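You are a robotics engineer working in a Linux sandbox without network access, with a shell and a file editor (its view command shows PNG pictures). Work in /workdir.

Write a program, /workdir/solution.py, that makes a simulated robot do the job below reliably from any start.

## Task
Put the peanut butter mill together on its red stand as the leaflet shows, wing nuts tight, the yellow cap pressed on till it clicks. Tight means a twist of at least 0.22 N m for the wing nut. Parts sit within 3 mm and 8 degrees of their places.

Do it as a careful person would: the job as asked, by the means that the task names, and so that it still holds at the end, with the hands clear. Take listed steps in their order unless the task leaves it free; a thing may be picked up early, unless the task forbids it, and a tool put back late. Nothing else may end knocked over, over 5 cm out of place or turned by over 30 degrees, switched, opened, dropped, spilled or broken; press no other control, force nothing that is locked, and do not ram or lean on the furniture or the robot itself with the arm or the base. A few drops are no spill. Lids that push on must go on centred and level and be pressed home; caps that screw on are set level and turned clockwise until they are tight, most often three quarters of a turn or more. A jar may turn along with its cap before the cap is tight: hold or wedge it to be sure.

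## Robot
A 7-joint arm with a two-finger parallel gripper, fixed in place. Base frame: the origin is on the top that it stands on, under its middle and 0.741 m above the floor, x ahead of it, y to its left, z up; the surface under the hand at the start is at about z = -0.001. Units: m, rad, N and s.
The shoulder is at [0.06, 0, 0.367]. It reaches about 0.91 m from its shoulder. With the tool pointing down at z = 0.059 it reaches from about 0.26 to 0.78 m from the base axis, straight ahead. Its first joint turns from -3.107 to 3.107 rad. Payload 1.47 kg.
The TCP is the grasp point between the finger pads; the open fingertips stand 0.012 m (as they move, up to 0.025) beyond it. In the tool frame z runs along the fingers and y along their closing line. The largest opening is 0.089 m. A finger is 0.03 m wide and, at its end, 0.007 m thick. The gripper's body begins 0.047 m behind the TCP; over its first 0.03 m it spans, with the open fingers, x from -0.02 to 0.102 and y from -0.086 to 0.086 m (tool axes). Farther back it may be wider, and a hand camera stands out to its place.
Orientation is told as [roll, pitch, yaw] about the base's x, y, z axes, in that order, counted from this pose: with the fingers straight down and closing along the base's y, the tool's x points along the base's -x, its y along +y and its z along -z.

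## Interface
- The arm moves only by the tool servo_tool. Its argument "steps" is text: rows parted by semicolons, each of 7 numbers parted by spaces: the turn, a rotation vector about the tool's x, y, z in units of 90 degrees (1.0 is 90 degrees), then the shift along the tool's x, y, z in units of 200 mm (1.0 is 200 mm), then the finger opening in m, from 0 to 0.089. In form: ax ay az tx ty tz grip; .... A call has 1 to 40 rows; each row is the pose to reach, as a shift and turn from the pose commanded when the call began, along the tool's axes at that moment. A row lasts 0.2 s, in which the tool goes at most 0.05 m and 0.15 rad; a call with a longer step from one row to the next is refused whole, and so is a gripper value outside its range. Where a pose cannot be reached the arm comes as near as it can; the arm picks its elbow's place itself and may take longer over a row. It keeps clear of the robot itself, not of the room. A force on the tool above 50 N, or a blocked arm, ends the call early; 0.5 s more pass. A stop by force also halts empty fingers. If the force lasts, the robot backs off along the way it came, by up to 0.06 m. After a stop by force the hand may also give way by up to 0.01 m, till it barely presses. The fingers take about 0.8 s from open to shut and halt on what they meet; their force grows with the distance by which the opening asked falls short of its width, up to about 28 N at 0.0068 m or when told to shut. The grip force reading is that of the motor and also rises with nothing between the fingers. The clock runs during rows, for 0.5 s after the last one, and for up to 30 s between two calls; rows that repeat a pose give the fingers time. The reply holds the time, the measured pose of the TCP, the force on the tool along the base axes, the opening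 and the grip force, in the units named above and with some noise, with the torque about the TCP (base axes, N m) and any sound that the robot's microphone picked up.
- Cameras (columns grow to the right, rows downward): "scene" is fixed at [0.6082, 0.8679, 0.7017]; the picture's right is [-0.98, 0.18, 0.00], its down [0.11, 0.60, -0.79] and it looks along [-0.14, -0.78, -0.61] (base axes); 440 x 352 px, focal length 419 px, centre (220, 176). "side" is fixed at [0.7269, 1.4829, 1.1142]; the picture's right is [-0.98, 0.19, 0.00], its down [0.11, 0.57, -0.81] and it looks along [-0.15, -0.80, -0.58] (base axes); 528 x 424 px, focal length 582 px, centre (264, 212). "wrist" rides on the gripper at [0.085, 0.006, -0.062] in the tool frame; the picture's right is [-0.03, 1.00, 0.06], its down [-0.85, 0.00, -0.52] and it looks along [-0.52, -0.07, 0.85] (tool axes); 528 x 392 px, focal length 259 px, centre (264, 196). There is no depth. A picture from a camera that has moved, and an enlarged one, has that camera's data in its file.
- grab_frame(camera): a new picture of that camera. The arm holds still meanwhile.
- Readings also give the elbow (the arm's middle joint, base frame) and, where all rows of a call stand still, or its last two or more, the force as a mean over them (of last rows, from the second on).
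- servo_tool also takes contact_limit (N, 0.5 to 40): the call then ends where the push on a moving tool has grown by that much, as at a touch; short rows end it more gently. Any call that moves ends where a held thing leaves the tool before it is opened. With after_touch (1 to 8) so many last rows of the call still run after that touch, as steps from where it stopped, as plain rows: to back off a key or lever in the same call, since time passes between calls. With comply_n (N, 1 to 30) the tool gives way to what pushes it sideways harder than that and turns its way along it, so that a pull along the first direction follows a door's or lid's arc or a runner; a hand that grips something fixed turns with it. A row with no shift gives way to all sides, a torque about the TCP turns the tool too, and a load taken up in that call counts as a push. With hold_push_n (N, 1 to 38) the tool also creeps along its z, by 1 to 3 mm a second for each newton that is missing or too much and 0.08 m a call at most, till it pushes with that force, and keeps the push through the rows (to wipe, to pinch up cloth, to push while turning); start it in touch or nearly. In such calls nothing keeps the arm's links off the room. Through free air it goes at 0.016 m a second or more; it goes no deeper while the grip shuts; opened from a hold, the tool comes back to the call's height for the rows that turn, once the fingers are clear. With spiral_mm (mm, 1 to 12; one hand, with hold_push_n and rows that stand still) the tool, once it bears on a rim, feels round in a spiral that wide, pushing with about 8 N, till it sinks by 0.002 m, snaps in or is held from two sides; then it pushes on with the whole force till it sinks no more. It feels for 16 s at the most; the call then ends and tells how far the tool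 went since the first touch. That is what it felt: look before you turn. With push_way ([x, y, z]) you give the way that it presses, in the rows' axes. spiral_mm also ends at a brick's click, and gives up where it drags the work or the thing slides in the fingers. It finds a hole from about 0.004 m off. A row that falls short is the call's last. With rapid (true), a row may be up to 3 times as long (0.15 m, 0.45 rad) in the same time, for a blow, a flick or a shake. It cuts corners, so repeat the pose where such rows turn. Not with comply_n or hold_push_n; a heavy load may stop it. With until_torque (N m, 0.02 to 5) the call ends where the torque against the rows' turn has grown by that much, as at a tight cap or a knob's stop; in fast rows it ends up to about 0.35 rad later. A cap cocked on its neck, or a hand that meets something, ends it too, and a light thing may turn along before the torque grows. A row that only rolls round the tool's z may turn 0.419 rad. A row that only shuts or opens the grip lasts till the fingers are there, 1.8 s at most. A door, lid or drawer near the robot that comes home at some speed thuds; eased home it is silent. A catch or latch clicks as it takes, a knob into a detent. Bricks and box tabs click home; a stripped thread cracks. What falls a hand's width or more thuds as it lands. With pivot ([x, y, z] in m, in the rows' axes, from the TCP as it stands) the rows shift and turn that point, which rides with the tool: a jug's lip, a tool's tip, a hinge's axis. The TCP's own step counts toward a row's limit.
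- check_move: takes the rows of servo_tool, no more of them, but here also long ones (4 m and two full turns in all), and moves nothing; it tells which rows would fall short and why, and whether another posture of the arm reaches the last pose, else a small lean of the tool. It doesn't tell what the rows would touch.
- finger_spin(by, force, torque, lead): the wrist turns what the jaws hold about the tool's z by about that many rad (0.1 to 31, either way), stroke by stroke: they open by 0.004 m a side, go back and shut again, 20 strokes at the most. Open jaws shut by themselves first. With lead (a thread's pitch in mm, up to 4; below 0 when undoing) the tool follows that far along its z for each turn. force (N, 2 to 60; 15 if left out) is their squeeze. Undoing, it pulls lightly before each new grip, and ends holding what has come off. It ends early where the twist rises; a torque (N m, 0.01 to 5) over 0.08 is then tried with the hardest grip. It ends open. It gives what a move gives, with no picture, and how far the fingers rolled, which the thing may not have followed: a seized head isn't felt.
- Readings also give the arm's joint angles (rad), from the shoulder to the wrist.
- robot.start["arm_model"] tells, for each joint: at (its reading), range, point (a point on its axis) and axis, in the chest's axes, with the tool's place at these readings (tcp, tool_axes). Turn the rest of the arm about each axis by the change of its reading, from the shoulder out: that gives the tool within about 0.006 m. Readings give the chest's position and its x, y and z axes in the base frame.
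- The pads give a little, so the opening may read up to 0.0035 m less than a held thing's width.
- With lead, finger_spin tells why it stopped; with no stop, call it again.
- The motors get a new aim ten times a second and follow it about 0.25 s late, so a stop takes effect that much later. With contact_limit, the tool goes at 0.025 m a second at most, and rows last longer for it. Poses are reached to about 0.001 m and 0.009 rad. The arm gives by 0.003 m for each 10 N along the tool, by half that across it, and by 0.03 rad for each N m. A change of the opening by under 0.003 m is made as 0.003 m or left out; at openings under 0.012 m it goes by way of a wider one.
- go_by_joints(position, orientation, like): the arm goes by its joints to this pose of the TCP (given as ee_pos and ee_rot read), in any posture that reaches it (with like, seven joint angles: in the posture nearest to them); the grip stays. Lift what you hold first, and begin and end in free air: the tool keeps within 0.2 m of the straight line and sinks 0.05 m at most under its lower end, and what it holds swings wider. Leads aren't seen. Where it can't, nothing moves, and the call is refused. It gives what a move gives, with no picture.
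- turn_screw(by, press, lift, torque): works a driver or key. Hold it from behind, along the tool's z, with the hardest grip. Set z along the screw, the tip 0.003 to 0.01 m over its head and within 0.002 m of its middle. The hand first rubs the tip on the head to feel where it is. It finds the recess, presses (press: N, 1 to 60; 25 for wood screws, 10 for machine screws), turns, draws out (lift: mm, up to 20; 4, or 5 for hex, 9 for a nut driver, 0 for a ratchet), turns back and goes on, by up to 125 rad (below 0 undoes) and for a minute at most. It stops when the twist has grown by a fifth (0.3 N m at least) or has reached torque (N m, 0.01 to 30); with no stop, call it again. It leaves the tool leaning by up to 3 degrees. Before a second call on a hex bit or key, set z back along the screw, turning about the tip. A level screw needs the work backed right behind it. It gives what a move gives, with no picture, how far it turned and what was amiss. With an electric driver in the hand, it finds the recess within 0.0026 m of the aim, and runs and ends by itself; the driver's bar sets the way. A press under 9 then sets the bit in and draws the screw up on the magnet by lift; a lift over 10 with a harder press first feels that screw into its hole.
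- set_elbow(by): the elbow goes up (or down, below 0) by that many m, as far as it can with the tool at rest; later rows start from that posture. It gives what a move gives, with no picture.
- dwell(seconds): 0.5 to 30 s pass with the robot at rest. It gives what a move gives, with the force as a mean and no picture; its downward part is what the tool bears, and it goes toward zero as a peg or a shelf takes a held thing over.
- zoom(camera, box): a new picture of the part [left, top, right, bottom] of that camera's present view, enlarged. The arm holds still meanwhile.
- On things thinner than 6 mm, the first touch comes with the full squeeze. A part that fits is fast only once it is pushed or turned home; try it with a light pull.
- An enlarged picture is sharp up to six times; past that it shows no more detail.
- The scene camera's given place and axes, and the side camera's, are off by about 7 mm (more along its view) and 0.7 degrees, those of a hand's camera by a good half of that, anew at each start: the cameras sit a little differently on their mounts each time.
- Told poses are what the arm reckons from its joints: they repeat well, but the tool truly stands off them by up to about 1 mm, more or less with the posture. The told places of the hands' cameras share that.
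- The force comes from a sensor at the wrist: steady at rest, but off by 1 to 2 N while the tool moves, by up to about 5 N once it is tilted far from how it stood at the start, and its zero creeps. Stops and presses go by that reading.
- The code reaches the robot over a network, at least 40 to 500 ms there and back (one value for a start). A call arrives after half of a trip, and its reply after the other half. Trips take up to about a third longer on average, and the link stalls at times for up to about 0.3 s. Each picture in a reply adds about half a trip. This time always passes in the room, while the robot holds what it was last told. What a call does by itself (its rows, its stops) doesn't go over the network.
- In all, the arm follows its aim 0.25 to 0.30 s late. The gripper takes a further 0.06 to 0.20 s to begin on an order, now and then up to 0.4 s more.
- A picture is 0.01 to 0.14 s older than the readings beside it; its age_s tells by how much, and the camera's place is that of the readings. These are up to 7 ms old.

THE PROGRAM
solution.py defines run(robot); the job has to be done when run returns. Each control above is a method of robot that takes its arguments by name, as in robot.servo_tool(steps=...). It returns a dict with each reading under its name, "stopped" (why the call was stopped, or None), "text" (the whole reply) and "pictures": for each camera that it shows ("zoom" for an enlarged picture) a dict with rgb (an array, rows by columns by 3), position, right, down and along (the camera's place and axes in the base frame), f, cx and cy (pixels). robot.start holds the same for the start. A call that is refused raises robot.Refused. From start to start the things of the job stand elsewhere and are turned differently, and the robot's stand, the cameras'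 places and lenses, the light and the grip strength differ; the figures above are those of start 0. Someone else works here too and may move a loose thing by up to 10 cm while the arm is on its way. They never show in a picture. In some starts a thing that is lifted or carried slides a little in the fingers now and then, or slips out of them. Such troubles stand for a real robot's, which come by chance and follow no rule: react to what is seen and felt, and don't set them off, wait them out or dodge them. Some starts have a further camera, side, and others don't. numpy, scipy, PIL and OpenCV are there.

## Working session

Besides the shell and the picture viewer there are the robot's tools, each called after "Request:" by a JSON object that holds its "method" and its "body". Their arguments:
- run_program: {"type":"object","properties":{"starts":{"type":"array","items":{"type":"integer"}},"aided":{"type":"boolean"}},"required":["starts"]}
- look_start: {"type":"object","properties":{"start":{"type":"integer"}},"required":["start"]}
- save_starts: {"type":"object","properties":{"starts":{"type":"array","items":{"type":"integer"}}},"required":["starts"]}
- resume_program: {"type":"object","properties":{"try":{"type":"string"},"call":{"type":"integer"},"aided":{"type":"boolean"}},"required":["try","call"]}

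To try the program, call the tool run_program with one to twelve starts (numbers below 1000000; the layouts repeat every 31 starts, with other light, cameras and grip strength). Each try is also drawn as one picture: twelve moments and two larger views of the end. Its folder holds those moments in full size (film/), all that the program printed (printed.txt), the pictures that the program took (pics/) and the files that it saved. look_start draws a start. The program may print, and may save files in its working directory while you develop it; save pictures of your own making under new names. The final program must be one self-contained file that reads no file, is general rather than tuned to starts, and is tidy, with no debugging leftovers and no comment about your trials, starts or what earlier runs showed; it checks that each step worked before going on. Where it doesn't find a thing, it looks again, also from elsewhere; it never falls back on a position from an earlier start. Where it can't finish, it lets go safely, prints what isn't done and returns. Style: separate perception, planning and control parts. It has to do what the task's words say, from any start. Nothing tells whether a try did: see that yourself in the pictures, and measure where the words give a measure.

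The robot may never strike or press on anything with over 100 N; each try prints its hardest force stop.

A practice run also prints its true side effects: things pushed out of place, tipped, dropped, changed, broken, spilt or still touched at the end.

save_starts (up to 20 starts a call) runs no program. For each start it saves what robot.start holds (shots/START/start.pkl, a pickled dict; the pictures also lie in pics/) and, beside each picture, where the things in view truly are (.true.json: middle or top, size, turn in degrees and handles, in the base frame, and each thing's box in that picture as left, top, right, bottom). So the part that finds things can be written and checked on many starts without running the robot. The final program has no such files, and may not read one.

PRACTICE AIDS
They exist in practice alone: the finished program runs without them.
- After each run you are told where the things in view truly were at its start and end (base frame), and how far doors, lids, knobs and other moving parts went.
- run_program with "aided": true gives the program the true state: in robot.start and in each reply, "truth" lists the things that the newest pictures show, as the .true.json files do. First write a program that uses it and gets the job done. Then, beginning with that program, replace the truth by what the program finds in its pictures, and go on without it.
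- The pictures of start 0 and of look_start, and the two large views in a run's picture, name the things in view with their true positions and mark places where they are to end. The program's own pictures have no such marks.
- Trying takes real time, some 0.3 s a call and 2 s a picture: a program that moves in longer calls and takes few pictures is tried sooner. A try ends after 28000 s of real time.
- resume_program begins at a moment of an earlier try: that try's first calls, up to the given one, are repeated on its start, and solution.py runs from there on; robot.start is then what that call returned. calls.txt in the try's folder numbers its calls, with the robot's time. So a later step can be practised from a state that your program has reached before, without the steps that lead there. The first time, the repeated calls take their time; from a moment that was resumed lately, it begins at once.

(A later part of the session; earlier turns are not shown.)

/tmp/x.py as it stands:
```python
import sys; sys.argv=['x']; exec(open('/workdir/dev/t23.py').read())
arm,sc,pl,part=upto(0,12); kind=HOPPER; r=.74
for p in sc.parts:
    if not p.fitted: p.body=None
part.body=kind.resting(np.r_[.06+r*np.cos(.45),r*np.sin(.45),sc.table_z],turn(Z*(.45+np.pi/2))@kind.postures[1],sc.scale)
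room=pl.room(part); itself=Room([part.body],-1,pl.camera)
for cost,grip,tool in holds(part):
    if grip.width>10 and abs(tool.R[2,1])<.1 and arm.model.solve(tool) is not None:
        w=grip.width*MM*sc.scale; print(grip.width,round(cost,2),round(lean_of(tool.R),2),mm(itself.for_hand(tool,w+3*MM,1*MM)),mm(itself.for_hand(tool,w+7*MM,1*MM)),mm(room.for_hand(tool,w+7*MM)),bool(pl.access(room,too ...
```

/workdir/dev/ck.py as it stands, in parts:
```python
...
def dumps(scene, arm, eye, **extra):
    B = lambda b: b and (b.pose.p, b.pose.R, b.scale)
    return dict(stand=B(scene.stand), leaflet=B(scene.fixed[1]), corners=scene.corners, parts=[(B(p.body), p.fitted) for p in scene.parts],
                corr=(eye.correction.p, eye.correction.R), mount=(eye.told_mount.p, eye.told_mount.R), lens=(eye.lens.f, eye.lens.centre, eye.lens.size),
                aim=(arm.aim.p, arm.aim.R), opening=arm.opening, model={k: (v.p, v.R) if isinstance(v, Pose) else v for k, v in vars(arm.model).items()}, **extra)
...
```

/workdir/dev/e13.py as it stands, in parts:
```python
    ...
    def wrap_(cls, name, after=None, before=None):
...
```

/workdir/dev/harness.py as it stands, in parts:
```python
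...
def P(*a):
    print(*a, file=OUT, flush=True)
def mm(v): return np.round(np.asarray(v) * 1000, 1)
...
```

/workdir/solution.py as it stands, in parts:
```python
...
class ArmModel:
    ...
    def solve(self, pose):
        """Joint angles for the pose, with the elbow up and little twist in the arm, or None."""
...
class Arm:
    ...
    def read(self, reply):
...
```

```bash
cd /workdir && cat src/66_fitter.py src/62_eye.py src/64_scout.py
```

```text
class Hand:
    """Takes parts, carries them and sets them down."""

    def __init__(self, arm, eye, planner):
        self.arm, self.eye, self.planner, self.scene = arm, eye, planner, planner.scene
        self.part = self.plan = self.load = None

    @property
    def held(self):
        """The held part's body, where it is now."""
        return self.load.at(self.arm.tool @ self.load.pose)

    def check(self, arrived):
        if self.load and not self.arm.is_holding:
            raise Setback(f"the {self.part.kind.name} slipped out of the fingers")
        if not arrived:
            raise Setback("the arm did not get through")

    def go(self, pose):
        distance, angle = self.arm.aim.apart(pose)
        if distance < 0.012 and angle < 0.06:
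            self.check(self.arm.move(pose))
        else:
            self.check(self.arm.travel(pose, self.planner.room(self.part), self.load))

    def approach(self, part, make_plan):
        """Goes over the part and looks at it closely; gives the transfer that suits it, or None."""
        for _ in range(4):
            plan = make_plan()
            if not plan:
                return None
            self.arm.grip(plan.source.opening)
            self.go(plan.source.path[-1])
            before = part.body.pose
            if not self.scene.refit(part, self.eye.close_up(part.body.skin, 0.012)):
                raise Setback(f"the {part.kind.name} is not where it was")
            shift, angle = before.apart(part.body.pose)
            if shift < 4 * MM and angle < 0.05:
                change = part.body.pose @ before.inverse()
                plan.source.path = [change @ pose for pose in plan.source.path]
                return plan
        raise Setback(f"the {part.kind.name} does not keep still")

    def miss(self, part, plan, what):
        """Backs out of a grasp that has failed; after two in a row the part is looked for anew."""
        _, risen, clear = plan.source.path
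        self.arm.grip(plan.source.opening)
        self.arm.follow(self.arm.line(risen, clear) if self.arm.tool.p[2] < risen.p[2] else self.arm.line(clear))
        part.misses += 1
        if part.misses % 2 == 0:
            self.scene.forget(part)
        raise Setback(what)

    def take(self, part, plan):
        arm, (grasp, risen, clear) = self.arm, plan.source.path
        if not (arm.move(risen.blend(clear, 0.25)) and arm.follow(arm.line(risen, grasp) + [grasp], contact_limit=5)):
            self.miss(part, plan, f"the fingers met something over the {part.kind.name}")
        arm.grip(0)
        misfit = abs(arm.width - plan.grip.width * part.body.scale * MM)
        if not arm.is_holding or misfit > 4 * MM and not plan.grip.rough:
            self.miss(part, plan, f"the {part.kind.name} is not between the fingers")
        part.misses = 0
        arm.has_clicked = False
        self.part, self.plan, self.load = part, plan, part.body.at(arm.tool.inverse() @ part.body.pose)
        self.check(arm.follow(arm.line(risen, clear, step=0.015)))

    def look(self, foot=(-np.inf, np.inf)):
        """Looks how the part lies between the fingers; touch may have told bounds for its foot's height."""
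        view = self.eye.close_up(self.held.skin, 0.01)
        body = locate_held(self.held, view, self.scene.bodies(self.part))
        if body:
            sight, z = body.middle - view.pose.p, body.pose.p[2]
            pose = body.pose.shifted(sight / sight[2] * (np.clip(z, *foot) - z))
            self.load = body.at(self.arm.tool.inverse() @ pose)

    def bring(self):
        """Takes the held part to just over where it goes."""
        _, hover, clear = self.plan.target.path
        self.go(clear)
        self.check(self.arm.move(hover, rest=2))
        if not self.plan.grip.rough:
            self.look()

    def aim_for(self, goal):
        """The pose to command so that the held part is at the goal (a pose)."""
        pose, period = self.held.pose, self.part.kind.period
        rotation = between(pose.R[:, 2], goal.R[:, 2])
        if period and self.part.kind is not NUT and goal.tilt < 0.1:
            rotation = turn(Z * wrap(turn_vector(goal.R @ (rotation @ pose.R).T)[2], period)) @ rotation
        axes = rotation @ self.arm.tool.R
        return Pose(goal.p - axes @ self.load.pose.p, axes)

    @property
    def swing(self):
        """By how much the held part has tipped between the fingers."""
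        planned = self.plan.target.path[0].R.T @ self.plan.goal.pose.R[:, 2]
        return norm(planned - self.load.pose.R[:, 2])

    def release(self):
        """Opens, and leaves as planned."""
        arm, (_, risen, clear) = self.arm, self.plan.target.path
        self.part.body = self.held
        self.part = self.load = None
        arm.grip(self.plan.target.opening)
        up = Pose(np.r_[arm.aim.p[:2], max(risen.p[2], arm.aim.p[2])], arm.aim.R)
        self.check(arm.follow(arm.line(up, up.shifted(clear.p - risen.p))))

    def set_down(self):
        """Puts the held part on the table, which rights it if it has tipped between the fingers."""
        arm, part, plan = self.arm, self.part, self.plan
        self.bring()
        aim = self.aim_for(plan.goal.pose) if self.swing < 0.15 else plan.target.path[0]
        self.check(arm.move(Pose(np.r_[aim.p[:2], arm.aim.p[2]], aim.R), rest=1))
        for limit in (1.5, 6, 6):
            if arm.tool.p[2] > aim.p[2] + 2.5 * MM:
                arm.feel(aim.shifted(-2.5 * MM * Z * (plan.grip is not ENDWAYS)), limit, 1 * MM)
                self.check(True)
        self.release()
        part.body = plan.goal
        if plan.target is not plan.source:
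            spot = np.r_[plan.goal.middle[:2], self.scene.table_z]
            part.body = part.kind.resting(spot, plan.goal.pose.R, plan.goal.scale)
            if not self.scene.refit(part, self.eye.close_up(part.body.skin, 0.025), fallen=plan.goal.pose.tilt > 0.1):
                raise Setback(f"the {part.kind.name} did not stay where it was put")

    def recover(self):
        """Gets the hand free after a setback; a part that it still holds is set aside."""
        if self.load and self.arm.is_holding:
            self.rise()
            self.check(True)
            self.plan = self.planner.aside(self.part, self.plan)
            self.set_down()
        elif self.load:
            self.part.body = self.held
            self.scene.forget(self.part)
            self.part = self.load = None
        self.rise()

    def rise(self):
        """Goes straight up until there is room round the hand and what it holds."""
        arm, room = self.arm, self.planner.room(self.part)
        for height in np.arange(0, 0.2, 0.01):
            pose = arm.aim.shifted(height * Z)
            points = pose.apply(self.load.skin if self.load else fingertip(arm.width) * Z[None])
            if min(room.for_hand(pose, arm.width), room.for_points(points), points[:, 2].min() - room.table_z) > 0.015:
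                break
        if height:
            arm.move(pose, 0.01, contact_limit=20)


PROBES = [np.array(probe) for probe in (
    (0, 0), (1, 0), (-1, 0), (0, 1), (0, -1), (1, 1), (-1, -1), (1, -1), (-1, 1), (2, 0), (-2, 0), (0, 2), (0, -2))]
NUT_END = 122.5
NUT_PITCH = 1.25 * MM
WING_OPENING = 14 * MM
TIGHT = 0.29
SLACK = 2.5 * MM
MOST_SWING = 0.25


class Fitter:
    """Puts parts on the mill and makes them fast."""

    def __init__(self, hand):
        self.hand, self.arm, self.eye = hand, hand.arm, hand.eye
        self.planner, self.scene = hand.planner, hand.scene
        self.free_force = np.zeros(3)

    def find_mouth(self, step, goal):
        """The goal's pose, set over the hole, stud or spindle as the camera sees it from here."""
        stand, hand = self.scene.stand, self.hand
        host = self.scene.of_kind(SPINDLE)[0].body if step.entry == SPINDLE_TOP else stand
        view = self.eye.close_up(stand.point(step.x, 0, step.entry), 0.03)
        others = [body for body in self.scene.bodies(hand.part) if body is not host] + [hand.held]
        return goal.pose.shifted((host.pose.p - stand.pose.p) * [1, 1, 0] + locate_host(host, view, others))

    def ledges(self, step):
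        """The heights over the seat at which the part may bear."""
        return (np.array([*step.ledges, step.seat]) - step.seat) * self.scene.scale * MM

    def lower(self, step, seat):
        """Feels down, slowly past the ledges; gives the height over the seat at which the part bears."""
        aim, ledges = self.hand.aim_for(seat), self.ledges(step)
        heights = [self.arm.aim.p[2] - aim.p[2]]
        while heights[-1] > -6 * MM:
            heights.append(heights[-1] - np.clip(np.abs(heights[-1] - ledges).min() / 3, 1 * MM, 5 * MM))
        self.arm.follow([aim.shifted(height * Z) for height in heights[1:]],
                        contact_limit=2.5 if step.kind is NUT else 5)
        self.hand.check(True)
        return self.hand.held.pose.p[2] - seat.p[2]

    def probes(self, step, seat):
        """Poses near the seat to try for a part that bears too early, first the way that it is pushed."""
        push = (self.arm.force - self.free_force)[:2]
        way = unit(push) * (norm(push) > 1.2)
        shifted = [seat.shifted(np.r_[probe, 0] * MM) for probe in sorted(PROBES, key=lambda p: norm(p - way))]
        twists = (0.07, 0.2, 0.33, 0.46) if step.kind in KEYED else (0.015,) if step.kind is UPPER else ()
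        turned = [seat.turned(Z * side * twist) for twist in twists for side in (1, -1)]
        return shifted[:1] + turned[:2] + shifted[1:] + turned[2:]

    def feel_round(self, step, seat):
        """Feels round with a small part that bears too early; gives the pose at which it sank, or None."""
        if self.hand.load.radius > SMALL or not step.rise:
            return None
        before = self.hand.held.pose.p[2]
        self.arm.spiral(5)
        self.hand.check(True)
        foot = self.hand.held.pose.p
        return Pose(np.r_[foot[:2], seat.p[2]], seat.R) if foot[2] < before - 1 * MM else None

    def tap_round(self, step, seat, gap):
        """Lifts a part that bears too early and tries beside; gives the pose at which it sank, or None.

        Where it is caught on a ledge, that tells its height, and it is looked at again.
        """
        arm, hand, ledges = self.arm, self.hand, self.ledges(step)
        ledge, touched, rubs = ledges[np.abs(ledges - gap).argmin()], arm.tool.p[2], self.only_rubs(step, gap)
        for count, other in enumerate(self.probes(step, seat)[:3 if rubs else None]):
            hand.check(arm.move(Pose(np.r_[arm.aim.p[:2], touched + 2.5 * MM], arm.aim.R), rest=1))
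            if abs(ledge - gap) < 0.01 and count % 5 == 0 and not rubs:
                hand.look(seat.p[2] + ledge + arm.tool.p[2] - touched + np.array([-2, 0.7]) * MM)
            if hand.swing > MOST_SWING:
                raise Setback(f"the {hand.part.kind.name} has tipped between the fingers")
            lifted = hand.held.pose.p[2] - seat.p[2]
            hand.check(arm.move(hand.aim_for(other).shifted(lifted * Z), rest=1))
            if self.lower(step, other) < max(SLACK, lifted - 4.5 * MM):
                return other
        return None

    def only_rubs(self, step, gap):
        """Whether a part that bears so high over its seat is past all ledges and nearly down."""
        return gap < min(0.02, self.ledges(step)[-2] - 7 * MM)

    def work_in(self, step, seat):
        """Lowers the held part until it sits, or only rubs a little over its seat; gives that seat, or None."""
        self.free_force = self.arm.force
        slack = np.clip(self.lower(step, seat) - 2 * MM, SLACK, 4 * MM)
        for _ in range(8):
            gap = self.hand.held.pose.p[2] - seat.p[2]
            if gap < slack:
                return seat
            deeper = self.feel_round(step, seat) or self.tap_round(step, seat, gap)
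            if not deeper:
                break
            seat = deeper
        return seat if self.only_rubs(step, gap) else None

    def line_up(self, seat):
        """Turns the held crank, and the spindle with it, to lie along the stand; gives its seat then."""
        twist = Z * wrap(self.scene.stand.pose.yaw - seat.yaw)
        if norm(twist) < 0.05:
            return seat
        arc = [self.arm.aim.turned(share * twist, seat.p) for share in np.linspace(0, 1, 12)]
        self.hand.check(self.arm.follow(arc))
        return seat.turned(twist)

    def insert(self, step):
        """Puts the held part in its place, lets go, and looks whether it sits."""
        hand, part, goal = self.hand, self.hand.part, self.hand.plan.goal
        hand.bring()
        if hand.swing > MOST_SWING:
            raise Setback(f"the {part.kind.name} has tipped between the fingers")
        seat = self.find_mouth(step, goal)
        over = (step.rise * goal.scale + 5 * MM) * Z
        hand.check(self.arm.move(hand.aim_for(seat).shifted(over), rest=2))
        seat = self.work_in(step, seat)
        if not seat:
            raise Setback(f"the {part.kind.name} does not go down to its seat")
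        if step.kind is CRANK:
            seat = self.line_up(seat)
        hand.release()
        expected = goal.at(seat) if step.kind in (CRANK, CAP) else goal
        self.scene.spot_seated(part, expected, [self.eye.close_up(expected.skin, 0.01)])
        if not part.fitted:
            raise Setback(f"the {part.kind.name} is not seen in its seat")

    def wind(self, angle, step, zero):
        """Turns the gripped nut clockwise by an angle, or till it is tight; tells whether it is."""
        arm, angles = self.arm, np.linspace(0, angle, int(angle / step) + 2)[1:]
        arm.follow([arm.aim.turned(-Z * part) for part in angles], until_torque=0.1)
        twists = [0.1 if arm.stopped else arm.torque[2] - zero]
        while max(twists[-2:]) > 0.07 and min(twists[-2:]) < TIGHT and len(twists) < 12:
            arm.follow([arm.aim.turned(-Z * np.clip(1.4 * (TIGHT + 0.02 - twists[-1]), 0, 0.1))] * 3)
            twists.append(arm.torque[2] - zero)
        return len(twists) > 1 and min(twists[-2:]) >= TIGHT

    def stroke(self, angle, step, zero):
        """Shuts on the wings, winds and opens; tells whether the nut is tight, and how it drew the hand to its axis."""
        arm, free = self.arm, self.arm.tool.p
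        try:
            arm.grip(0)
            if not 2 * MM < arm.width < 6 * MM:
                raise Setback("the wing nut's wings are not between the fingers")
            gripped = arm.tool.p
            return self.wind(angle, step, zero), (gripped + arm.tool.p) / 2 - free
        finally:
            arm.grip(WING_OPENING)

    def tighten(self, nut):
        """Screws a wing nut down by half turns until it is tight."""
        arm, hand, stand = self.arm, self.hand, self.scene.stand
        last = arm.model.bearing(nut.body.pose.p) - np.pi / 2
        lowest = stand.point(0, 0, NUT_END)[2]

        def on_wings(yaw):
            tips = max(nut.body.point(0, 0, 13)[2], stand.point(0, 0, STUD_TOP + 1.5)[2])
            return Pose(np.r_[nut.body.pose.p[:2], tips + fingertip(4 * MM)], leaning(yaw))

        arm.grip(WING_OPENING)
        now = last + (nut.body.pose.yaw - last) % np.pi
        hand.go(on_wings(now).shifted(0.07 * Z))
        self.scene.spot_seated(nut, nut.body, [self.eye.close_up(nut.body.skin, 0.01)])
        if not nut.fitted:
            raise Setback("the wing nut is not on its stud")
        yaw, zeros = last + (nut.body.pose.yaw - last) % np.pi, []
        for _ in range(24):
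            back = [on_wings(a).shifted(0.013 * Z) for a in np.linspace(now, yaw, int(abs(yaw - now) / 0.38) + 2)]
            hand.check(arm.follow(arm.line(back[0]) + back[1:] + [back[-1]] + [on_wings(yaw)] * 2, contact_limit=6))
            zeros.append(arm.torque[2])
            step = 0.26 if nut.body.pose.p[2] > lowest + 2 * MM else 0.1
            tight, drag = self.stroke(yaw - last, step, np.mean(zeros[-6:]))
            sunk = min(NUT_PITCH * stand.scale * (yaw - last) / (2 * np.pi), nut.body.pose.p[2] - lowest)
            nut.body = nut.body.at(Pose(nut.body.pose.p + np.r_[drag[:2], -sunk], turn(Z * arm.tool.yaw)))
            if tight:
                hand.check(arm.move(arm.aim.shifted(0.09 * Z)))
                return
            now, yaw = last + 1 + wrap(arm.aim.yaw - last - 1), last + np.pi
        raise Setback("the wing nut does not get tight")

    def press(self, cap):
        """Presses on the cap with shut fingers, harder and harder, until it clicks.

        The fingers hold the spindle up against the crank's weight, and ease off so that it stays upright.
        """
        arm, hand = self.arm, self.hand
        access = self.planner.from_above(cap, cap.body.point(0, 0, 16), circle(12))
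        if not access:
            raise Setback("there is no room to press on the cap")
        top, risen, clear = access.path
        arm.grip(0)
        hand.go(clear)
        hand.check(arm.move(risen.shifted(6 * MM * Z), rest=1))
        if arm.feel(top.shifted(-6 * MM * Z), 3, 1.5 * MM):
            cap.fitted = False
            raise Setback("the cap is not under the fingers")
        upright = self.scene.stand.point(-1.5, 0, SPINDLE_TOP)
        for push in (10, 17, 24, 30, 35, 38):
            if not arm.has_clicked:
                arm.bear(upright, push)
        if not arm.has_clicked:
            arm.feel(arm.aim.shifted(-3 * MM * Z), 7, 0.3 * MM)
        for push in (15, 8, 5, 5):
            arm.bear(upright, push)
        hand.check(arm.follow(arm.line(arm.aim.shifted(0.015 * Z), clear, step=0.01)))
        if not arm.has_clicked:
            raise Setback("the cap has not clicked")


class Eye:
    """The wrist camera."""

    def __init__(self, robot, arm):
        self.robot, self.arm = robot, arm
        self.lens = View(robot.start["pictures"]["wrist"])
        self.told_mount = arm.tool.inverse() @ self.lens.told
        self.correction = Pose()

    @property
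    def mount(self):
        return self.told_mount @ self.correction

    def enlarge(self, corner, size):
        box = [int(round(n)) for n in (*corner, *(corner + size))]
        return self.robot.zoom(camera="wrist", box=box)["pictures"]["zoom"]

    def view(self, picture):
        view = View(picture, self.correction)
        view.hand = Body(finger_shape(round(self.arm.width / MM)), view.told @ self.told_mount.inverse())
        return view

    def wide(self):
        return self.view(self.robot.grab_frame(camera="wrist")["pictures"]["wrist"])

    def quarters(self):
        size = 0.55 * self.lens.size
        return [self.view(self.enlarge((self.lens.size - size) * corner, size))
                for corner in itertools.product((0, 1), repeat=2)]

    def close_up(self, points, margin):
        """An enlarged picture that holds these points, with a margin (a length) round them."""
        local = (self.arm.tool @ self.mount).local(np.atleast_2d(points))
        scale = self.lens.f / np.maximum(local[:, 2:], 0.02)
        low, high = ((local[:, :2] - margin) * scale).min(0), ((local[:, :2] + margin) * scale).max(0)
        finest = max(1 / 6, 0.16 * MM * scale.mean())
        size = self.lens.size * np.clip(((high - low) / self.lens.size).max(), finest, 1)
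        corner = np.clip(self.lens.centre + (low + high - size) / 2, 0, self.lens.size - size)
        return self.view(self.enlarge(corner, size))


class Scout:
    """Takes the camera round the table."""

    def __init__(self, arm, eye):
        self.arm, self.eye = arm, eye
        self.variations = itertools.cycle(((1.0, 1.0, 0.0), (1.3, 0.85, 0.4), (0.6, 1.1, -0.4)))

    def sweep(self, angles):
        """The angles in the order that spares the wrist a long turn."""
        return angles[::-1] if self.arm.joints[6] < 0 else angles

    def pan(self, height):
        """Wide pictures all round the hand's place."""
        place, views = np.r_[self.arm.tool.p[:2], height], []
        for angle in self.sweep((-2.36, -0.79, 0.79, 2.36)):
            pose = Pose(place, leaning(self.arm.model.bearing(place) + angle))
            joints = self.arm.model.solve(pose)
            if joints is not None and self.arm.swing_to(pose, joints):
                views.append(self.eye.wide())
        return views

    def circle(self, middle, radius, height, angles, room):
        """Stops with the camera looking down from each of some places round the middle."""
        mount, bearing = self.eye.mount, self.arm.model.bearing(middle)
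        down = np.arctan2(-mount.R[0, 2], mount.R[2, 2])
        self.arm.grip(FULL_OPENING)
        for angle in self.sweep(angles):
            place = middle + radius * towards(bearing + angle) + height * Z
            for share, lean in ((0.6, down), (0.3, down), (0.6, 0.25), (0.3, 0.25), (0.3, 0.8)):
                axes = leaning(bearing + share * angle, lean)
                pose = Pose(place - axes @ mount.p, axes)
                if room.for_hand(pose, FULL_OPENING) > 0.025 and self.arm.travel(pose, room):
                    yield
                    break

    def fit_stand(self, stand, wides, close_ups, others, table_z=None):
        """Corrects the camera's mount in all these views, and the stand with it."""
        self.eye.correction, table_z = calibrate(wides, stand.pose.p, table_z)
        for view in (*close_ups, *others):
            view.pose = view.told @ self.eye.correction
        return match_stand(stand.at(Pose(np.r_[stand.pose.p[:2], table_z], stand.pose.R)), close_ups)

    def touch_bowl(self, stand, room):
        """The height of the bowl's floor, by touch."""
        arm, opening = self.arm, 0.03
        floor = stand.point(0, 0, BOWL_FLOOR) + fingertip(opening) * Z
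        bearing = arm.model.bearing(floor)
        pose = Pose(floor, leaning(bearing + wrap(stand.pose.yaw + np.pi / 2 - bearing, np.pi)))
        arm.grip(opening)
        if not (arm.travel(pose.shifted(0.11 * Z), room) and arm.move(pose.shifted(0.015 * Z))):
            raise Setback("the stand is out of reach")
        if arm.feel(pose.shifted(-0.015 * Z), 2.5, 1.5 * MM):
            raise Setback("the stand's bowl is not where it was seen")
        height = arm.tool.p[2] - fingertip(arm.width)
        arm.move(pose.shifted(0.11 * Z))
        return height

    def spot_stand(self):
        """Looks round for the stand, then at it from above; gives it, and the pictures from all round."""
        pan, stand = [], None
        for height in (0.42, 0.52, 0.33):
            if not stand:
                pan += self.pan(height)
                stand = find_stand(pan, self.arm.tool.p)
        if not stand:
            raise Setback("the red stand is not to be seen")
        room = Room([stand, Body(ROBOT_BASE, Pose())], stand.pose.p[2], self.eye.mount)
        for _ in self.circle(stand.pose.p, 0, 0.5, (0,), room):
            stand = match_stand(stand, [self.eye.close_up(stand.skin[::20], 0.03)])
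        return stand, pan

    def survey(self):
        """Finds the stand, the leaflet and the parts, and corrects the camera's mount."""
        stand, pan = self.spot_stand()
        behind = stand.pose @ Pose(0.3 * Y)
        room = Room([stand, Body(LEAFLET, behind), Body(WALL, behind), Body(ROBOT_BASE, Pose())],
                    stand.pose.p[2], self.eye.mount)
        wides, quarters, close_ups = [], [], []
        for _ in self.circle(stand.pose.p, 0.2, 0.56, (-2.6, -1.57, -0.52, 0.52, 1.57, 2.6), room):
            wides.append(self.eye.wide())
            quarters += self.eye.quarters()
            close_ups.append(self.eye.close_up(stand.skin[::20], 0.008))
        if len(wides) < 2:
            raise Setback("the camera cannot be taken round the stand")
        stand = self.fit_stand(stand, pan + wides, close_ups, quarters)
        table_z = self.touch_bowl(stand, room) - BOWL_FLOOR * stand.scale * MM
        stand = self.fit_stand(stand, pan + wides, close_ups, quarters, table_z)
        scene = Scene(stand, find_leaflet(pan + wides, stand) or Body(LEAFLET, behind), wides)
        scene.identify(wides, quarters, stand.pose.p, 0.55, fallen=False)
        return scene

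    def comb(self, planner, part, step, place, half, radius, height, angles):
        """Goes round a place twice: to pick out where the part may be in that square, and to look there closely."""
        scene, model, seat = planner.scene, self.arm.model, planner.seat(step)
        middle = model.shoulder + np.clip(model.span(place), 0.3, 0.6) * towards(model.bearing(place))
        lap = partial(self.circle, np.r_[middle[:2], scene.table_z], radius, height, angles, planner.room())
        wides, quarters, close_ups, seat_views = [], [], [], []
        for _ in lap():
            wides.append(self.eye.wide())
            quarters += self.eye.quarters()
        scene.review(quarters)
        group = next(group for group in GROUPS if part.kind in group.kinds)
        suspects = list(itertools.islice(scene.suspects(group, wides, place, half), 3))
        for _ in lap():
            close_ups += [self.eye.close_up(suspect, seat.radius + group.reach) for suspect in suspects]
            if any(norm((lost - seat.middle)[:2]) < 0.07 for lost in part.lost_at):
                seat_views.append(self.eye.close_up(np.vstack([seat.skin, seat.skin + step.rise * Z]), 0.02))
        scene.spot_threaded(part, seat, step.rise * seat.scale, seat_views)
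        scene.identify(wides, close_ups + quarters, place, half, fallen=True)
        if not part.body:
            scene.spot_on_mill(part, quarters)

    def search(self, planner, part, step):
        """Looks for a missing part: round the place where it was lost, then all over the table."""
        rounds = [(place, 0.25, 0.1, 0.4, (-2.1, 0, 2.1)) for place in part.lost_at[-1:]]
        rounds += [(planner.scene.stand.pose.p, 0.65, 0.25, 0.5, (-2.7, -1.8, -0.9, 0, 0.9, 1.8, 2.7))]
        wider, higher, further = next(self.variations)
        for place, half, radius, height, angles in rounds:
            self.comb(planner, part, step, place, half, wider * radius, higher * height, np.add(angles, further))
            if part.body:
                return
        part.doubted_at.clear()
        raise Setback(f"the {part.kind.name} is not to be seen")
```

```bash
cd /workdir && tail -25 runs/043_start316/calls.txt | cut -c1-260; cat dev/e13.py; cat dev/ck.py; cat dev/t50.py; cat dev/res.sh
```

```text
420 809.4 s servo_tool
421 810.7 s servo_tool
422 812.7 s servo_tool
423 812.8 s zoom
424 814.8 s servo_tool
425 818.4 s go_by_joints
426 819.6 s go_by_joints
427 819.6 s zoom
428 820.8 s servo_tool
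429 822.6 s servo_tool
430 824.0 s servo_tool
431 825.6 s servo_tool
432 826.9 s go_by_joints
433 829.6 s go_by_joints
434 831.2 s servo_tool
435 831.4 s zoom
436 832.0 s zoom
437 833.3 s servo_tool
438 840.2 s servo_tool
439 841.4 s servo_tool
440 843.1 s servo_tool
441 843.2 s zoom
442 846.3 s servo_tool
443 875.1 s servo_tool
444 876.7 s servo_tool
def spy(robot, job):
    import builtins
    global print
    print = lambda *a, **k: builtins.print(*a, **k) if 'file' in k else (P('PRINT', *a), builtins.print(f'[{robot.n}]', *a))
    def wrap_(cls, name, after=None, before=None):
        f = getattr(cls, name) if cls else globals()[name]
        def g(*a, **k):
            s = before(*a, **k) if before else None
            r = f(*a, **k)
            if after:
                try: after(r, s, *a, **k)
                except Exception: P('SPYERR', traceback.format_exc()[-300:])
            return r
        setattr(cls, name, g) if cls else globals().__setitem__(name, g)
    def ck(name):
        pickle.dump(dumps(job.scene, job.arm, job.eye, call=robot.n, k=name), open(f'ck_{name}.pkl', 'wb'))
    def b_do(s, step):
        k = STEPS.index(step); P('=====', k, step.kind.name, 'call', robot.n)
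        if not os.path.exists(f'ck_{k}.pkl'): robot.dwell(seconds=0.5); ck(k)
    wrap_(Job, 'do', before=b_do)
    def a_refit(r, b0, s, part, view, **k):
        b = part.body or b0; P('refit', r, pdiff(b0.pose, b.pose), np.round(support(b, [view], s.bodies(part)), 2), true_of(robot, part.kind, b.middle))
        if not r: shot(robot, 'refit', [b], view)
    wrap_(Scene, 'refit', a_refit, lambda s, part, view, **k: part.body)
    def desc(t):
        f = lambda a: 'l%.2f y%d c%.1f' % (np.arctan2(a.path[0].R[2, 0], -a.path[0].R[2, 2]), np.degrees(wrap(heading(a.path[0].R[:, 1]) + np.pi / 2 - job.arm.model.bearing(a.path[0].p))), a.cost)
        return f'[{f(t.source)} > {f(t.target)} ={t.cost:.1f}] w{t.grip.width}'
    wrap_(Hand, 'take', before=lambda s, part, plan: P('take', desc(plan)))
    def a_held(r, _, body, view, others, *more):
        b = r or body; P('inhand', bool(r), pdiff(body.pose, b.pose, level_axes(view.hand.pose)), np.round(support(b, [view], others), 2), true_of(robot, job.hand.part.kind, b.middle)); shot(robot, 'held', [b], view, others)
        pickle.dump((robot.n, job.hand.part.kind.name, body.pose.p, body.pose.R, body.scale), open('held.pkl', 'ab'))
    wrap_(None, 'locate_held', a_held)
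    def a_host(r, _, host, view, others):
        b = host.at(host.pose.shifted(r)); P('host', mm(r @ level_axes(view.hand.pose)), np.round(support(b, [view], others), 2)); shot(robot, 'host', [b], view, others)
    wrap_(None, 'locate_host', a_host)
    wrap_(Fitter, 'lower', lambda r, _, s, step, seat: P('gap', mm(r), mm(s.hand.held.pose.p - seat.p)[:2], true_of(robot, s.hand.part.kind, s.hand.held.middle)))
    def a_seated(r, _, s, part, seat, views):
        b = part.body or seat; P('seated', part.fitted, pdiff(seat.pose, b.pose), np.round(support(b, views, s.bodies(part)), 2), true_of(robot, part.kind, seat.middle)); shot(robot, 'after', [b], views[0], s.bodies(part))
    wrap_(Scene, 'spot_seated', a_seated)
    def report(*a, **k):
        for p in job.scene.parts if hasattr(job, 'scene') else ():
            if not p.body: P('MISSING', p.kind.name)
    def a_search(r, _, s, planner, part, *more): P('found', mm(part.body.middle), np.degrees(part.body.pose.tilt), true_of(robot, part.kind, part.body.middle)); report()
    wrap_(Scout, 'search', a_search, lambda *a: P('SEARCH'))
    wrap_(Job, 'prepare', lambda *a: (report(), P('scale', job.scene.scale, 'stand', mm(job.scene.stand.pose.p), np.degrees(job.scene.stand.pose.yaw))))
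def main(robot):
    global Job
    if 'CK' in globals():
        job = Job.__new__(Job); job.scene, job.arm, job.eye = restore(robot, CK); job.scout = Scout(job.arm, job.eye); job.chosen = {}; job.hand = None
        job.scout.survey = lambda: job.scene
        keep = Job.persist; Job.persist = lambda s, action, *a: bool(a) and STEPS.index(a[0]) < CK['k'] or keep(s, action, *a)
    else: job = Job(robot)
    spy(robot, job); cls = Job; Job = lambda robot: job
    try: final_run(robot)
    finally:
        pickle.dump(dumps(job.scene, job.arm, job.eye, call=robot.n), open('ck_end.pkl', 'wb'))
import base64, zlib
def dumps(scene, arm, eye, **extra):
    B = lambda b: b and (b.pose.p, b.pose.R, b.scale)
    return dict(stand=B(scene.stand), leaflet=B(scene.fixed[1]), corners=scene.corners, parts=[(B(p.body), p.fitted) for p in scene.parts],
                corr=(eye.correction.p, eye.correction.R), mount=(eye.told_mount.p, eye.told_mount.R), lens=(eye.lens.f, eye.lens.centre, eye.lens.size),
                aim=(arm.aim.p, arm.aim.R), opening=arm.opening, model={k: (v.p, v.R) if isinstance(v, Pose) else v for k, v in vars(arm.model).items()}, **extra)
def checkpoint(robot, name, scene, arm, eye, **extra):
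    robot.dwell(seconds=0.5)
    pickle.dump(dumps(scene, arm, eye, call=robot.n, **extra), open(f'ck_{name}.pkl', 'wb')); P('CK', name, robot.n)
def restore_scene(c):
    B = lambda s, b: b and Body(s, Pose(b[0], b[1]), b[2])
    global find_table_edge
    keep = find_table_edge; find_table_edge = lambda *a: c['corners']
    scene = Scene(B(STAND, c['stand']), B(LEAFLET, c['leaflet']), None); find_table_edge = keep
    for p, (b, f) in zip(scene.parts, c['parts']): p.body, p.fitted = B(p.kind.shape, b), f
    model = ArmModel.__new__(ArmModel); vars(model).update(c['model']); model.tool = Pose(*model.tool)
    return scene, model, Pose(*c['mount']) @ Pose(*c['corr'])
def restore(robot, c):
    scene, model, _ = restore_scene(c)
    arm = Arm.__new__(Arm); arm.robot, arm.model, arm.opening, arm.aim = robot, model, c['opening'], Pose(*c['aim']); arm.has_clicked = False; arm.read(robot.start)
    eye = Eye.__new__(Eye); eye.robot, eye.arm, eye.told_mount, eye.correction = robot, arm, Pose(*c['mount']), Pose(*c['corr'])
    eye.lens = View.__new__(View); eye.lens.f, eye.lens.centre, eye.lens.size = c['lens']
    robot.n = c['call']
    return scene, arm, eye
NAMES = {'brass bush':BUSH,'white thrust ring':RING,'mill spindle':SPINDLE,'toothed grinding plate':PLATE,'feed worm':WORM,'red upper plate':UPPER,'black spacer':SPACER,'blue spring':SPRING,'steel hopper':HOPPER,'mill crank':CRANK,'wing nut':NUT,'yellow end cap':CAP,'spindle block':BLOCK}
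def true_of(robot, kind, near):
    tt = [t for t in robot.truth or () if NAMES.get(t['name']) is kind]
    if not tt: return None
    t = min(tt, key=lambda t: norm(t['centre'] - near))
    return f"d{mm(t['centre'] - near)} yaw {t['yaw']} tilt {t['tilt']}"
def draw(bodies,v,zoom=2,crop=True,others=(),size=500,pad=10):
    im=cv2.resize(v.rgb[...,::-1],None,fx=zoom,fy=zoom,interpolation=cv2.INTER_CUBIC); allp=[]
    for b in bodies:
        l=outline(b,v,[o for o in [*bodies,*others] if o is not b]); Q=(l.pixels+.5)*zoom-.5; allp.append((v.project(b.skin)+.5)*zoom)
        for p in Q: cv2.circle(im,tuple(int(x) for x in np.round(p*16)),12,(0,255,0),-1,cv2.LINE_AA,4)
    if crop:
        Q=np.vstack(allp); c=(Q.min(0)+Q.max(0))/2; h=min(2000,(Q.max(0)-Q.min(0)).max()/2+pad)
        im=cv2.resize(cv2.getRectSubPix(im,(int(2*h),int(2*h)),tuple(map(float,np.clip(c,0,np.array(im.shape[1::-1])-1)))),(size,size))
    return im

def shot(robot, name, bodies, view, others=()):
    cv2.imwrite(f'o_{robot.n:04d}_{name.replace(" ", "_")}.jpg', draw(bodies, view, 1, False, others))
def pdiff(a, b, axes=np.eye(3)): return f'{mm((b.p - a.p) @ axes)} {np.round(np.degrees(turn_vector(b.R @ a.R.T) @ axes), 1)}'
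exec(open('/workdir/dev/off.py').read()); exec(open('/workdir/dev/ck.py').read())
rng=np.random.default_rng(0)
for trial in range(8):
    c=pickle.load(open('runs/030_start68/ck_14.pkl','rb')); scene,model,mount=restore_scene(c)
    part=scene.of_kind(CAP)[0]
    part.body=CAP.resting(np.array([.302,-.037,scene.table_z])+np.r_[rng.normal(0,.001,2),0]*(trial>0),np.eye(3),scene.scale)
    cr=scene.of_kind(CRANK)[0]; cr.body=cr.body.at(cr.body.pose.turned(Z*rng.normal(0,.02)))
    pl=Planner(model,scene,mount); t0=time.time(); t=pl.to_seat(part,STEPS[14])
    if not t: print('none'); continue
    q0=model.solve(Pose(*c['aim'])); q1=model.solve(t.source.path[-1]); t1=time.time()
    r=plan_route(model,pl.room(None),q0,q1,t.source.opening)
    print([np.round(mm(p.p)).astype(int).tolist() for p in t.source.path[::2]],'lean %.2f yaw %.0f cost %.2f'%(lean_of(t.source.path[0].R),np.degrees(t.source.path[0].yaw),t.cost),'route',r and len(r),'%.1f %.1f'%(t1-t0,time.time()-t1))
#!/bin/bash
# res.sh runs/NNN_x/ck_name.pkl dev/x.py : build with an embedded checkpoint CK
cd /workdir
python3 -c "
import base64,pickle,sys
b=open('$1','rb').read(); print('CK = pickle.loads(base64.b64decode(%r))'%base64.b64encode(b)); print('call',pickle.loads(b)['call'],file=sys.stderr)" > /tmp/ck_embed.py
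shift; dev/build.sh dev/ck.py /tmp/ck_embed.py "$@"
```

```bash
cd /workdir && cat dev/build.sh && python - <<'E'
s=open('dev/e13.py').read()
if 'TRAVELFAIL' not in s:
    s=s.replace("    def report(*a, **k):","""    def a_travel(r, q0, s, pose, room, load=None):
        if not r:
            goal = s.model.solve(pose); P('TRAVELFAIL', mm(pose.p), 'from', np.round(q0, 2), 'now', np.round(s.joints, 2), 'goal', goal is not None and np.round(goal, 2), 'stopped', s.stopped)
            if hasattr(job, 'scene'): pickle.dump(dumps(job.scene, job.arm, job.eye, call=robot.n, q0=q0, pose=(pose.p, pose.R), width=s.width), open(f'tf_{robot.n}.pkl', 'wb'))
    wrap_(Arm, 'travel', a_travel, lambda s, *a, **k: s.joints)
    def report(*a, **k):""")
    open('dev/e13.py','w').write(s)
E
dev/build.sh dev/ck.py dev/e13.py; wc -l solution.py
```

```text
#!/bin/bash
# build.sh            -> final solution.py ;  build.sh dev/x.py -> src + harness + x
cd /workdir
if [ $# = 0 ]; then cat src/*.py > solution.py; else cat src/*.py > solution.py; printf '\nfinal_run = globals().get("run")\n' >> solution.py; cat dev/harness.py "$@" >> solution.py; fi
python3 -m py_compile solution.py && wc -l solution.py
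2599 solution.py
2599 solution.py
```

Request:
{"method": "run_program", "body": {"starts": [316], "aided": true}}

```text
start 316: the program ran to its end; ended at 1032 s after 589 calls; force stops 0; side effects: none; picture: runs/044_start316/film.png
truly, at the start (base frame, m): brass bush middle [0.504, -0.074, 0.008], turned -170.0 degrees; white thrust ring middle [0.413, 0.101, -0.003], turned 59.0 degrees; mill spindle middle [0.639, 0.166, 0.077], turned 77.0 degrees; toothed grinding plate middle [0.689, 0.341, 0.003], turned 122.0 degrees; feed worm middle [0.595, -0.054, 0.025], turned -38.0 degrees; red upper plate middle [0.276, -0.138, 0.005], turned -159.0 degrees; black spacer middle [0.249, -0.003, 0.002], turned 159.0 degrees; blue spring middle [0.247, 0.12, 0.001], turned 108.0 degrees; black spacer middle [0.48, 0.165, 0.002], turned -100.0 degrees; blue spring middle [0.353, 0.204, 0.001], turned -45.0 degrees; steel hopper middle [0.821, 0.216, 0.022], turned 81.0 degrees; mill crank middle [0.434, -0.196, 0.023], turned -63.0 degrees; wing nut middle [0.337, 0.119, 0.001], turned 165.0 degrees; wing nut middle [0.529, 0.198, 0.001], turned -51.0 degrees; yellow end cap middle [0.302, -0.037, 0.001], turned -89.0 degrees
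truly, at the end (base frame, m): brass bush middle [0.444, 0.006, 0.052], turned -166.0 degrees; white thrust ring middle [0.444, 0.006, 0.071], turned -20.0 degrees; mill spindle middle [0.444, 0.006, 0.119], turned 100.0 degrees; toothed grinding plate middle [0.445, 0.006, 0.091], turned 40.0 degrees; feed worm middle [0.444, 0.007, 0.134], turned -20.0 degrees; red upper plate middle [0.444, 0.006, 0.103], turned -139.0 degrees; black spacer middle [0.5, 0.052, 0.082], turned 125.0 degrees; black spacer middle [0.39, -0.041, 0.082], turned 123.0 degrees; blue spring middle [0.39, -0.041, 0.108], turned -130.0 degrees; steel hopper middle [0.444, 0.006, 0.135], turned 22.0 degrees; mill crank middle [0.404, -0.028, 0.194], turned -140.0 degrees; wing nut middle [0.499, 0.053, 0.127], turned 107.0 degrees; wing nut middle [0.39, -0.041, 0.127], turned -60.0 degrees; yellow end cap middle [0.444, 0.006, 0.197], turned -19.0 degrees
[67] Setback: the brass bush slipped out of the fingers.
[187] Setback: the toothed plate is not between the fingers.
[189] Setback: the toothed plate is not where it was.
[589] The mill is put together.
[589] calls 589 real 1017 cpu 91 sim 1031.5
```

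```bash
cd /workdir && grep -n "TRAVELFAIL" runs/044_start316/out.txt; tail -15 runs/044_start316/out.txt | cut -c1-200; ls runs/043_start316/pics | tail -8; ls runs/043_start316/film; cat dev/harness.py | head -70
```

```text
72:TRAVELFAIL [444.8   5.9 183.2] from [-0.15  0.34 -0.02  2.32  0.02  0.48  0.35] now [-0.16  0.03 -0.03  2.52  0.01  0.58  0.33] goal [ 0.02 -0.03 -0.    2.54  0.    0.63  0.09] stopped the held thing left the tool; the commanded pose is now the measured one
  [577] servo t1006  [450.7   4.9 306.2] F [0.  0.  0.5] M [0.   0.04 0.  ] w 0.0 20.6 
  [578] go_by t1007  [443.1   5.  298.9] F [-0.1  0.2  0.4] M [-0.04  0.   -0.01] w 0.0 20.7 
  [579] servo t1008  [443.3   4.9 244.7] F [0.1 0.  0.7] M [ 0.    0.04 -0.02] w 0.0 20.1 
  [580] servo t1011 {'contact_limit': 3} [443.5   5.1 230.6] F [0.3 0.  1.4] M [ 0.    0.06 -0.01] w 0.0 21.2 stopped in row 12: the force on the tool changed by as much as was asked; the commanded po
  [581] servo t1014 {'hold_push_n': 10} [447.6   7.1 230.1] F [-1.1 -0.4 10. ] M [-0.05  0.14 -0.01] w 0.0 21.6 
  [582] servo t1016 {'hold_push_n': 17} [447.6   7.1 229.1] F [-2.3 -0.4 17.2] M [-0.07  0.21  0.  ] w 0.0 21.9 heard: snap
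  [583] servo t1019 {'hold_push_n': 15} [445.7   7.  229.2] F [-0.6 -0.4 14.8] M [-0.05  0.17  0.  ] w 0.0 22.4 
  [584] servo t1021 {'hold_push_n': 8} [444.2   6.8 229.1] F [ 0.2 -0.2  7.9] M [-0.07  0.05  0.  ] w 0.0 21.5 
  [585] servo t1023 {'hold_push_n': 5} [444.9   7.  229.5] F [-0.1 -0.3  5. ] M [-0.05  0.05 -0.01] w 0.0 22.2 
  [586] servo t1026 {'hold_push_n': 5} [445.7   7.  229.4] F [-0.2 -0.3  4.9] M [-0.02  0.13 -0.01] w 0.0 22.7 
  [587] servo t1028  [443.6   5.9 294.8] F [-0.2  0.5  0.7] M [-0.08  0.   -0.02] w 0.0 20.1 
  [588] servo t1030  [442.8   5.7 394.8] F [-0.1  0.2  0. ] M [-0.03  0.02 -0.01] w 0.0 20.5 
  [589] servo t1032  [443.2   5.7 394.7] F [0.  0.3 0.4] M [-0.05  0.03  0.  ] w 88.8 0.0 
PRINT The mill is put together.
PRINT calls 589 real 1017 cpu 91 sim 1031.5
474_zoom.json
474_zoom.png
483_zoom.json
483_zoom.png
484_zoom.json
484_zoom.png
489_zoom.json
489_zoom.png
00_0s.png
01_26s.png
02_89s.png
03_117s.png
04_149s.png
05_216s.png
06_274s.png
07_390s.png
08_481s.png
09_601s.png
10_826s.png
11_877s.png
# ---------------------------------------------------------------- dev harness
import pickle, time, traceback, sys, os
np.set_printoptions(precision=2, suppress=True, linewidth=220)
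OUT = None
def P(*a):
    print(*a, file=OUT, flush=True)
def mm(v): return np.round(np.asarray(v) * 1000, 1)
class Recorder:
    def __init__(s, robot):
        global OUT
        OUT = open('out.txt', 'w')
        s.robot = robot; s.start = robot.start; s.Refused = robot.Refused; s.n = 0
        s.file = open('rec.pkl', 'wb'); s.keep('start', {}, robot.start); s.truth = robot.start.get('truth'); s.t0 = time.time(); s.time = 0
    def keep(s, name, kw, r):
        if isinstance(r, dict):
            r = dict(r); r['pictures'] = {k: {**p, 'rgb': cv2.imencode('.png', p['rgb'])[1]} for k, p in (r.get('pictures') or {}).items()}
        pickle.dump((name, kw, r), s.file); s.file.flush()
    def __getattr__(s, name):
        def call(**kw):
            s.n += 1
            try: r = getattr(s.robot, name)(**kw)
            except s.Refused as e:
                s.n -= 1; P(f'  REFUSED', name, str(e)[:200]); raise
            s.keep(name, kw, r); s.last = r
            if r.get('truth') is not None: s.truth = r['truth']
            opts = {k: v for k, v in kw.items() if k not in ('steps', 'position', 'orientation', 'like', 'box', 'camera')}
            if 'ee_pos' in r and name not in ('zoom', 'grab_frame'):
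                s.time = r['time_s']
                extra = [l for l in r['text'].splitlines() if l.strip() and not l.startswith(('time_s', 'ee_', 'ft_', 'moment', 'grip_w', 'grasp_f', 'joint a', 'elbow', 'chest', 'mean force', 'truth', 'joints allow', 'stops so far'))]
                P(f'  [{s.n}] {name[:5]} t{r["time_s"]:.0f}', opts or '', mm(r['ee_pos']), 'F', np.round(r['ft_force'], 1), 'M', np.round(r['moment'], 2), 'w', mm(r['grip_width']), r['grasp_force'], ' | '.join(extra)[:420])
            else: P(f'  [{s.n}] {name}', r['text'][:200].replace('\n', ' ') if name == 'check_move' else '')
            return r
        return call
def run(robot):
    r = Recorder(robot)
    try: main(r)
    except Exception: P(traceback.format_exc()); print(traceback.format_exc()[-600:])
    print('calls', r.n, 'real', round(time.time() - r.t0), 'cpu', round(time.process_time()), 'sim', r.time)
```

```bash
cd /workdir && cat > /tmp/fixaim.py <<'E'
_restore = restore
def restore(robot, c):
    scene, arm, eye = _restore(robot, c); arm.aim = arm.tool; arm.opening = arm.width
    return scene, arm, eye
E
dev/res.sh runs/044_start316/ck_14.pkl /tmp/fixaim.py dev/e13.py
```

```text
2604 solution.pycall 558
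```

Request:
{"method": "resume_program", "body": {"try": "043_start316", "call": 442, "aided": true}}

```text
start 316: the program ran to its end; ended at 903 s after 31 calls; force stops 0; side effects: none; picture: runs/045_start316/film.png
truly, at the start (base frame, m): brass bush middle [0.504, -0.074, 0.008], turned -170.0 degrees; white thrust ring middle [0.413, 0.101, -0.003], turned 59.0 degrees; mill spindle middle [0.639, 0.166, 0.077], turned 77.0 degrees; toothed grinding plate middle [0.689, 0.341, 0.003], turned 122.0 degrees; feed worm middle [0.595, -0.054, 0.025], turned -38.0 degrees; red upper plate middle [0.276, -0.138, 0.005], turned -159.0 degrees; black spacer middle [0.249, -0.003, 0.002], turned 159.0 degrees; blue spring middle [0.247, 0.12, 0.001], turned 108.0 degrees; black spacer middle [0.48, 0.165, 0.002], turned -100.0 degrees; blue spring middle [0.353, 0.204, 0.001], turned -45.0 degrees; steel hopper middle [0.821, 0.216, 0.022], turned 81.0 degrees; mill crank middle [0.434, -0.196, 0.023], turned -63.0 degrees; wing nut middle [0.337, 0.119, 0.001], turned 165.0 degrees; wing nut middle [0.529, 0.198, 0.001], turned -51.0 degrees; yellow end cap middle [0.302, -0.037, 0.001], turned -89.0 degrees
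truly, at the end (base frame, m): brass bush middle [0.445, 0.006, 0.052], turned -144.0 degrees; white thrust ring middle [0.445, 0.006, 0.071], turned -20.0 degrees; mill spindle middle [0.445, 0.006, 0.119], turned 101.0 degrees; toothed grinding plate middle [0.445, 0.006, 0.091], turned 101.0 degrees; feed worm middle [0.445, 0.006, 0.134], turned -20.0 degrees; red upper plate middle [0.445, 0.006, 0.103], turned 40.0 degrees; black spacer middle [0.5, 0.053, 0.082], turned 124.0 degrees; black spacer middle [0.39, -0.041, 0.082], turned 121.0 degrees; blue spring middle [0.39, -0.041, 0.108], turned -64.0 degrees; steel hopper middle [0.445, 0.005, 0.135], turned 21.0 degrees; mill crank middle [0.405, -0.029, 0.194], turned -139.0 degrees; wing nut middle [0.499, 0.053, 0.127], turned 112.0 degrees; wing nut middle [0.39, -0.041, 0.127], turned -65.0 degrees; yellow end cap middle [0.444, 0.006, 0.197], turned -18.0 degrees
[589] The mill is put together.
[589] calls 589 real 81 cpu 4 sim 903.0
```

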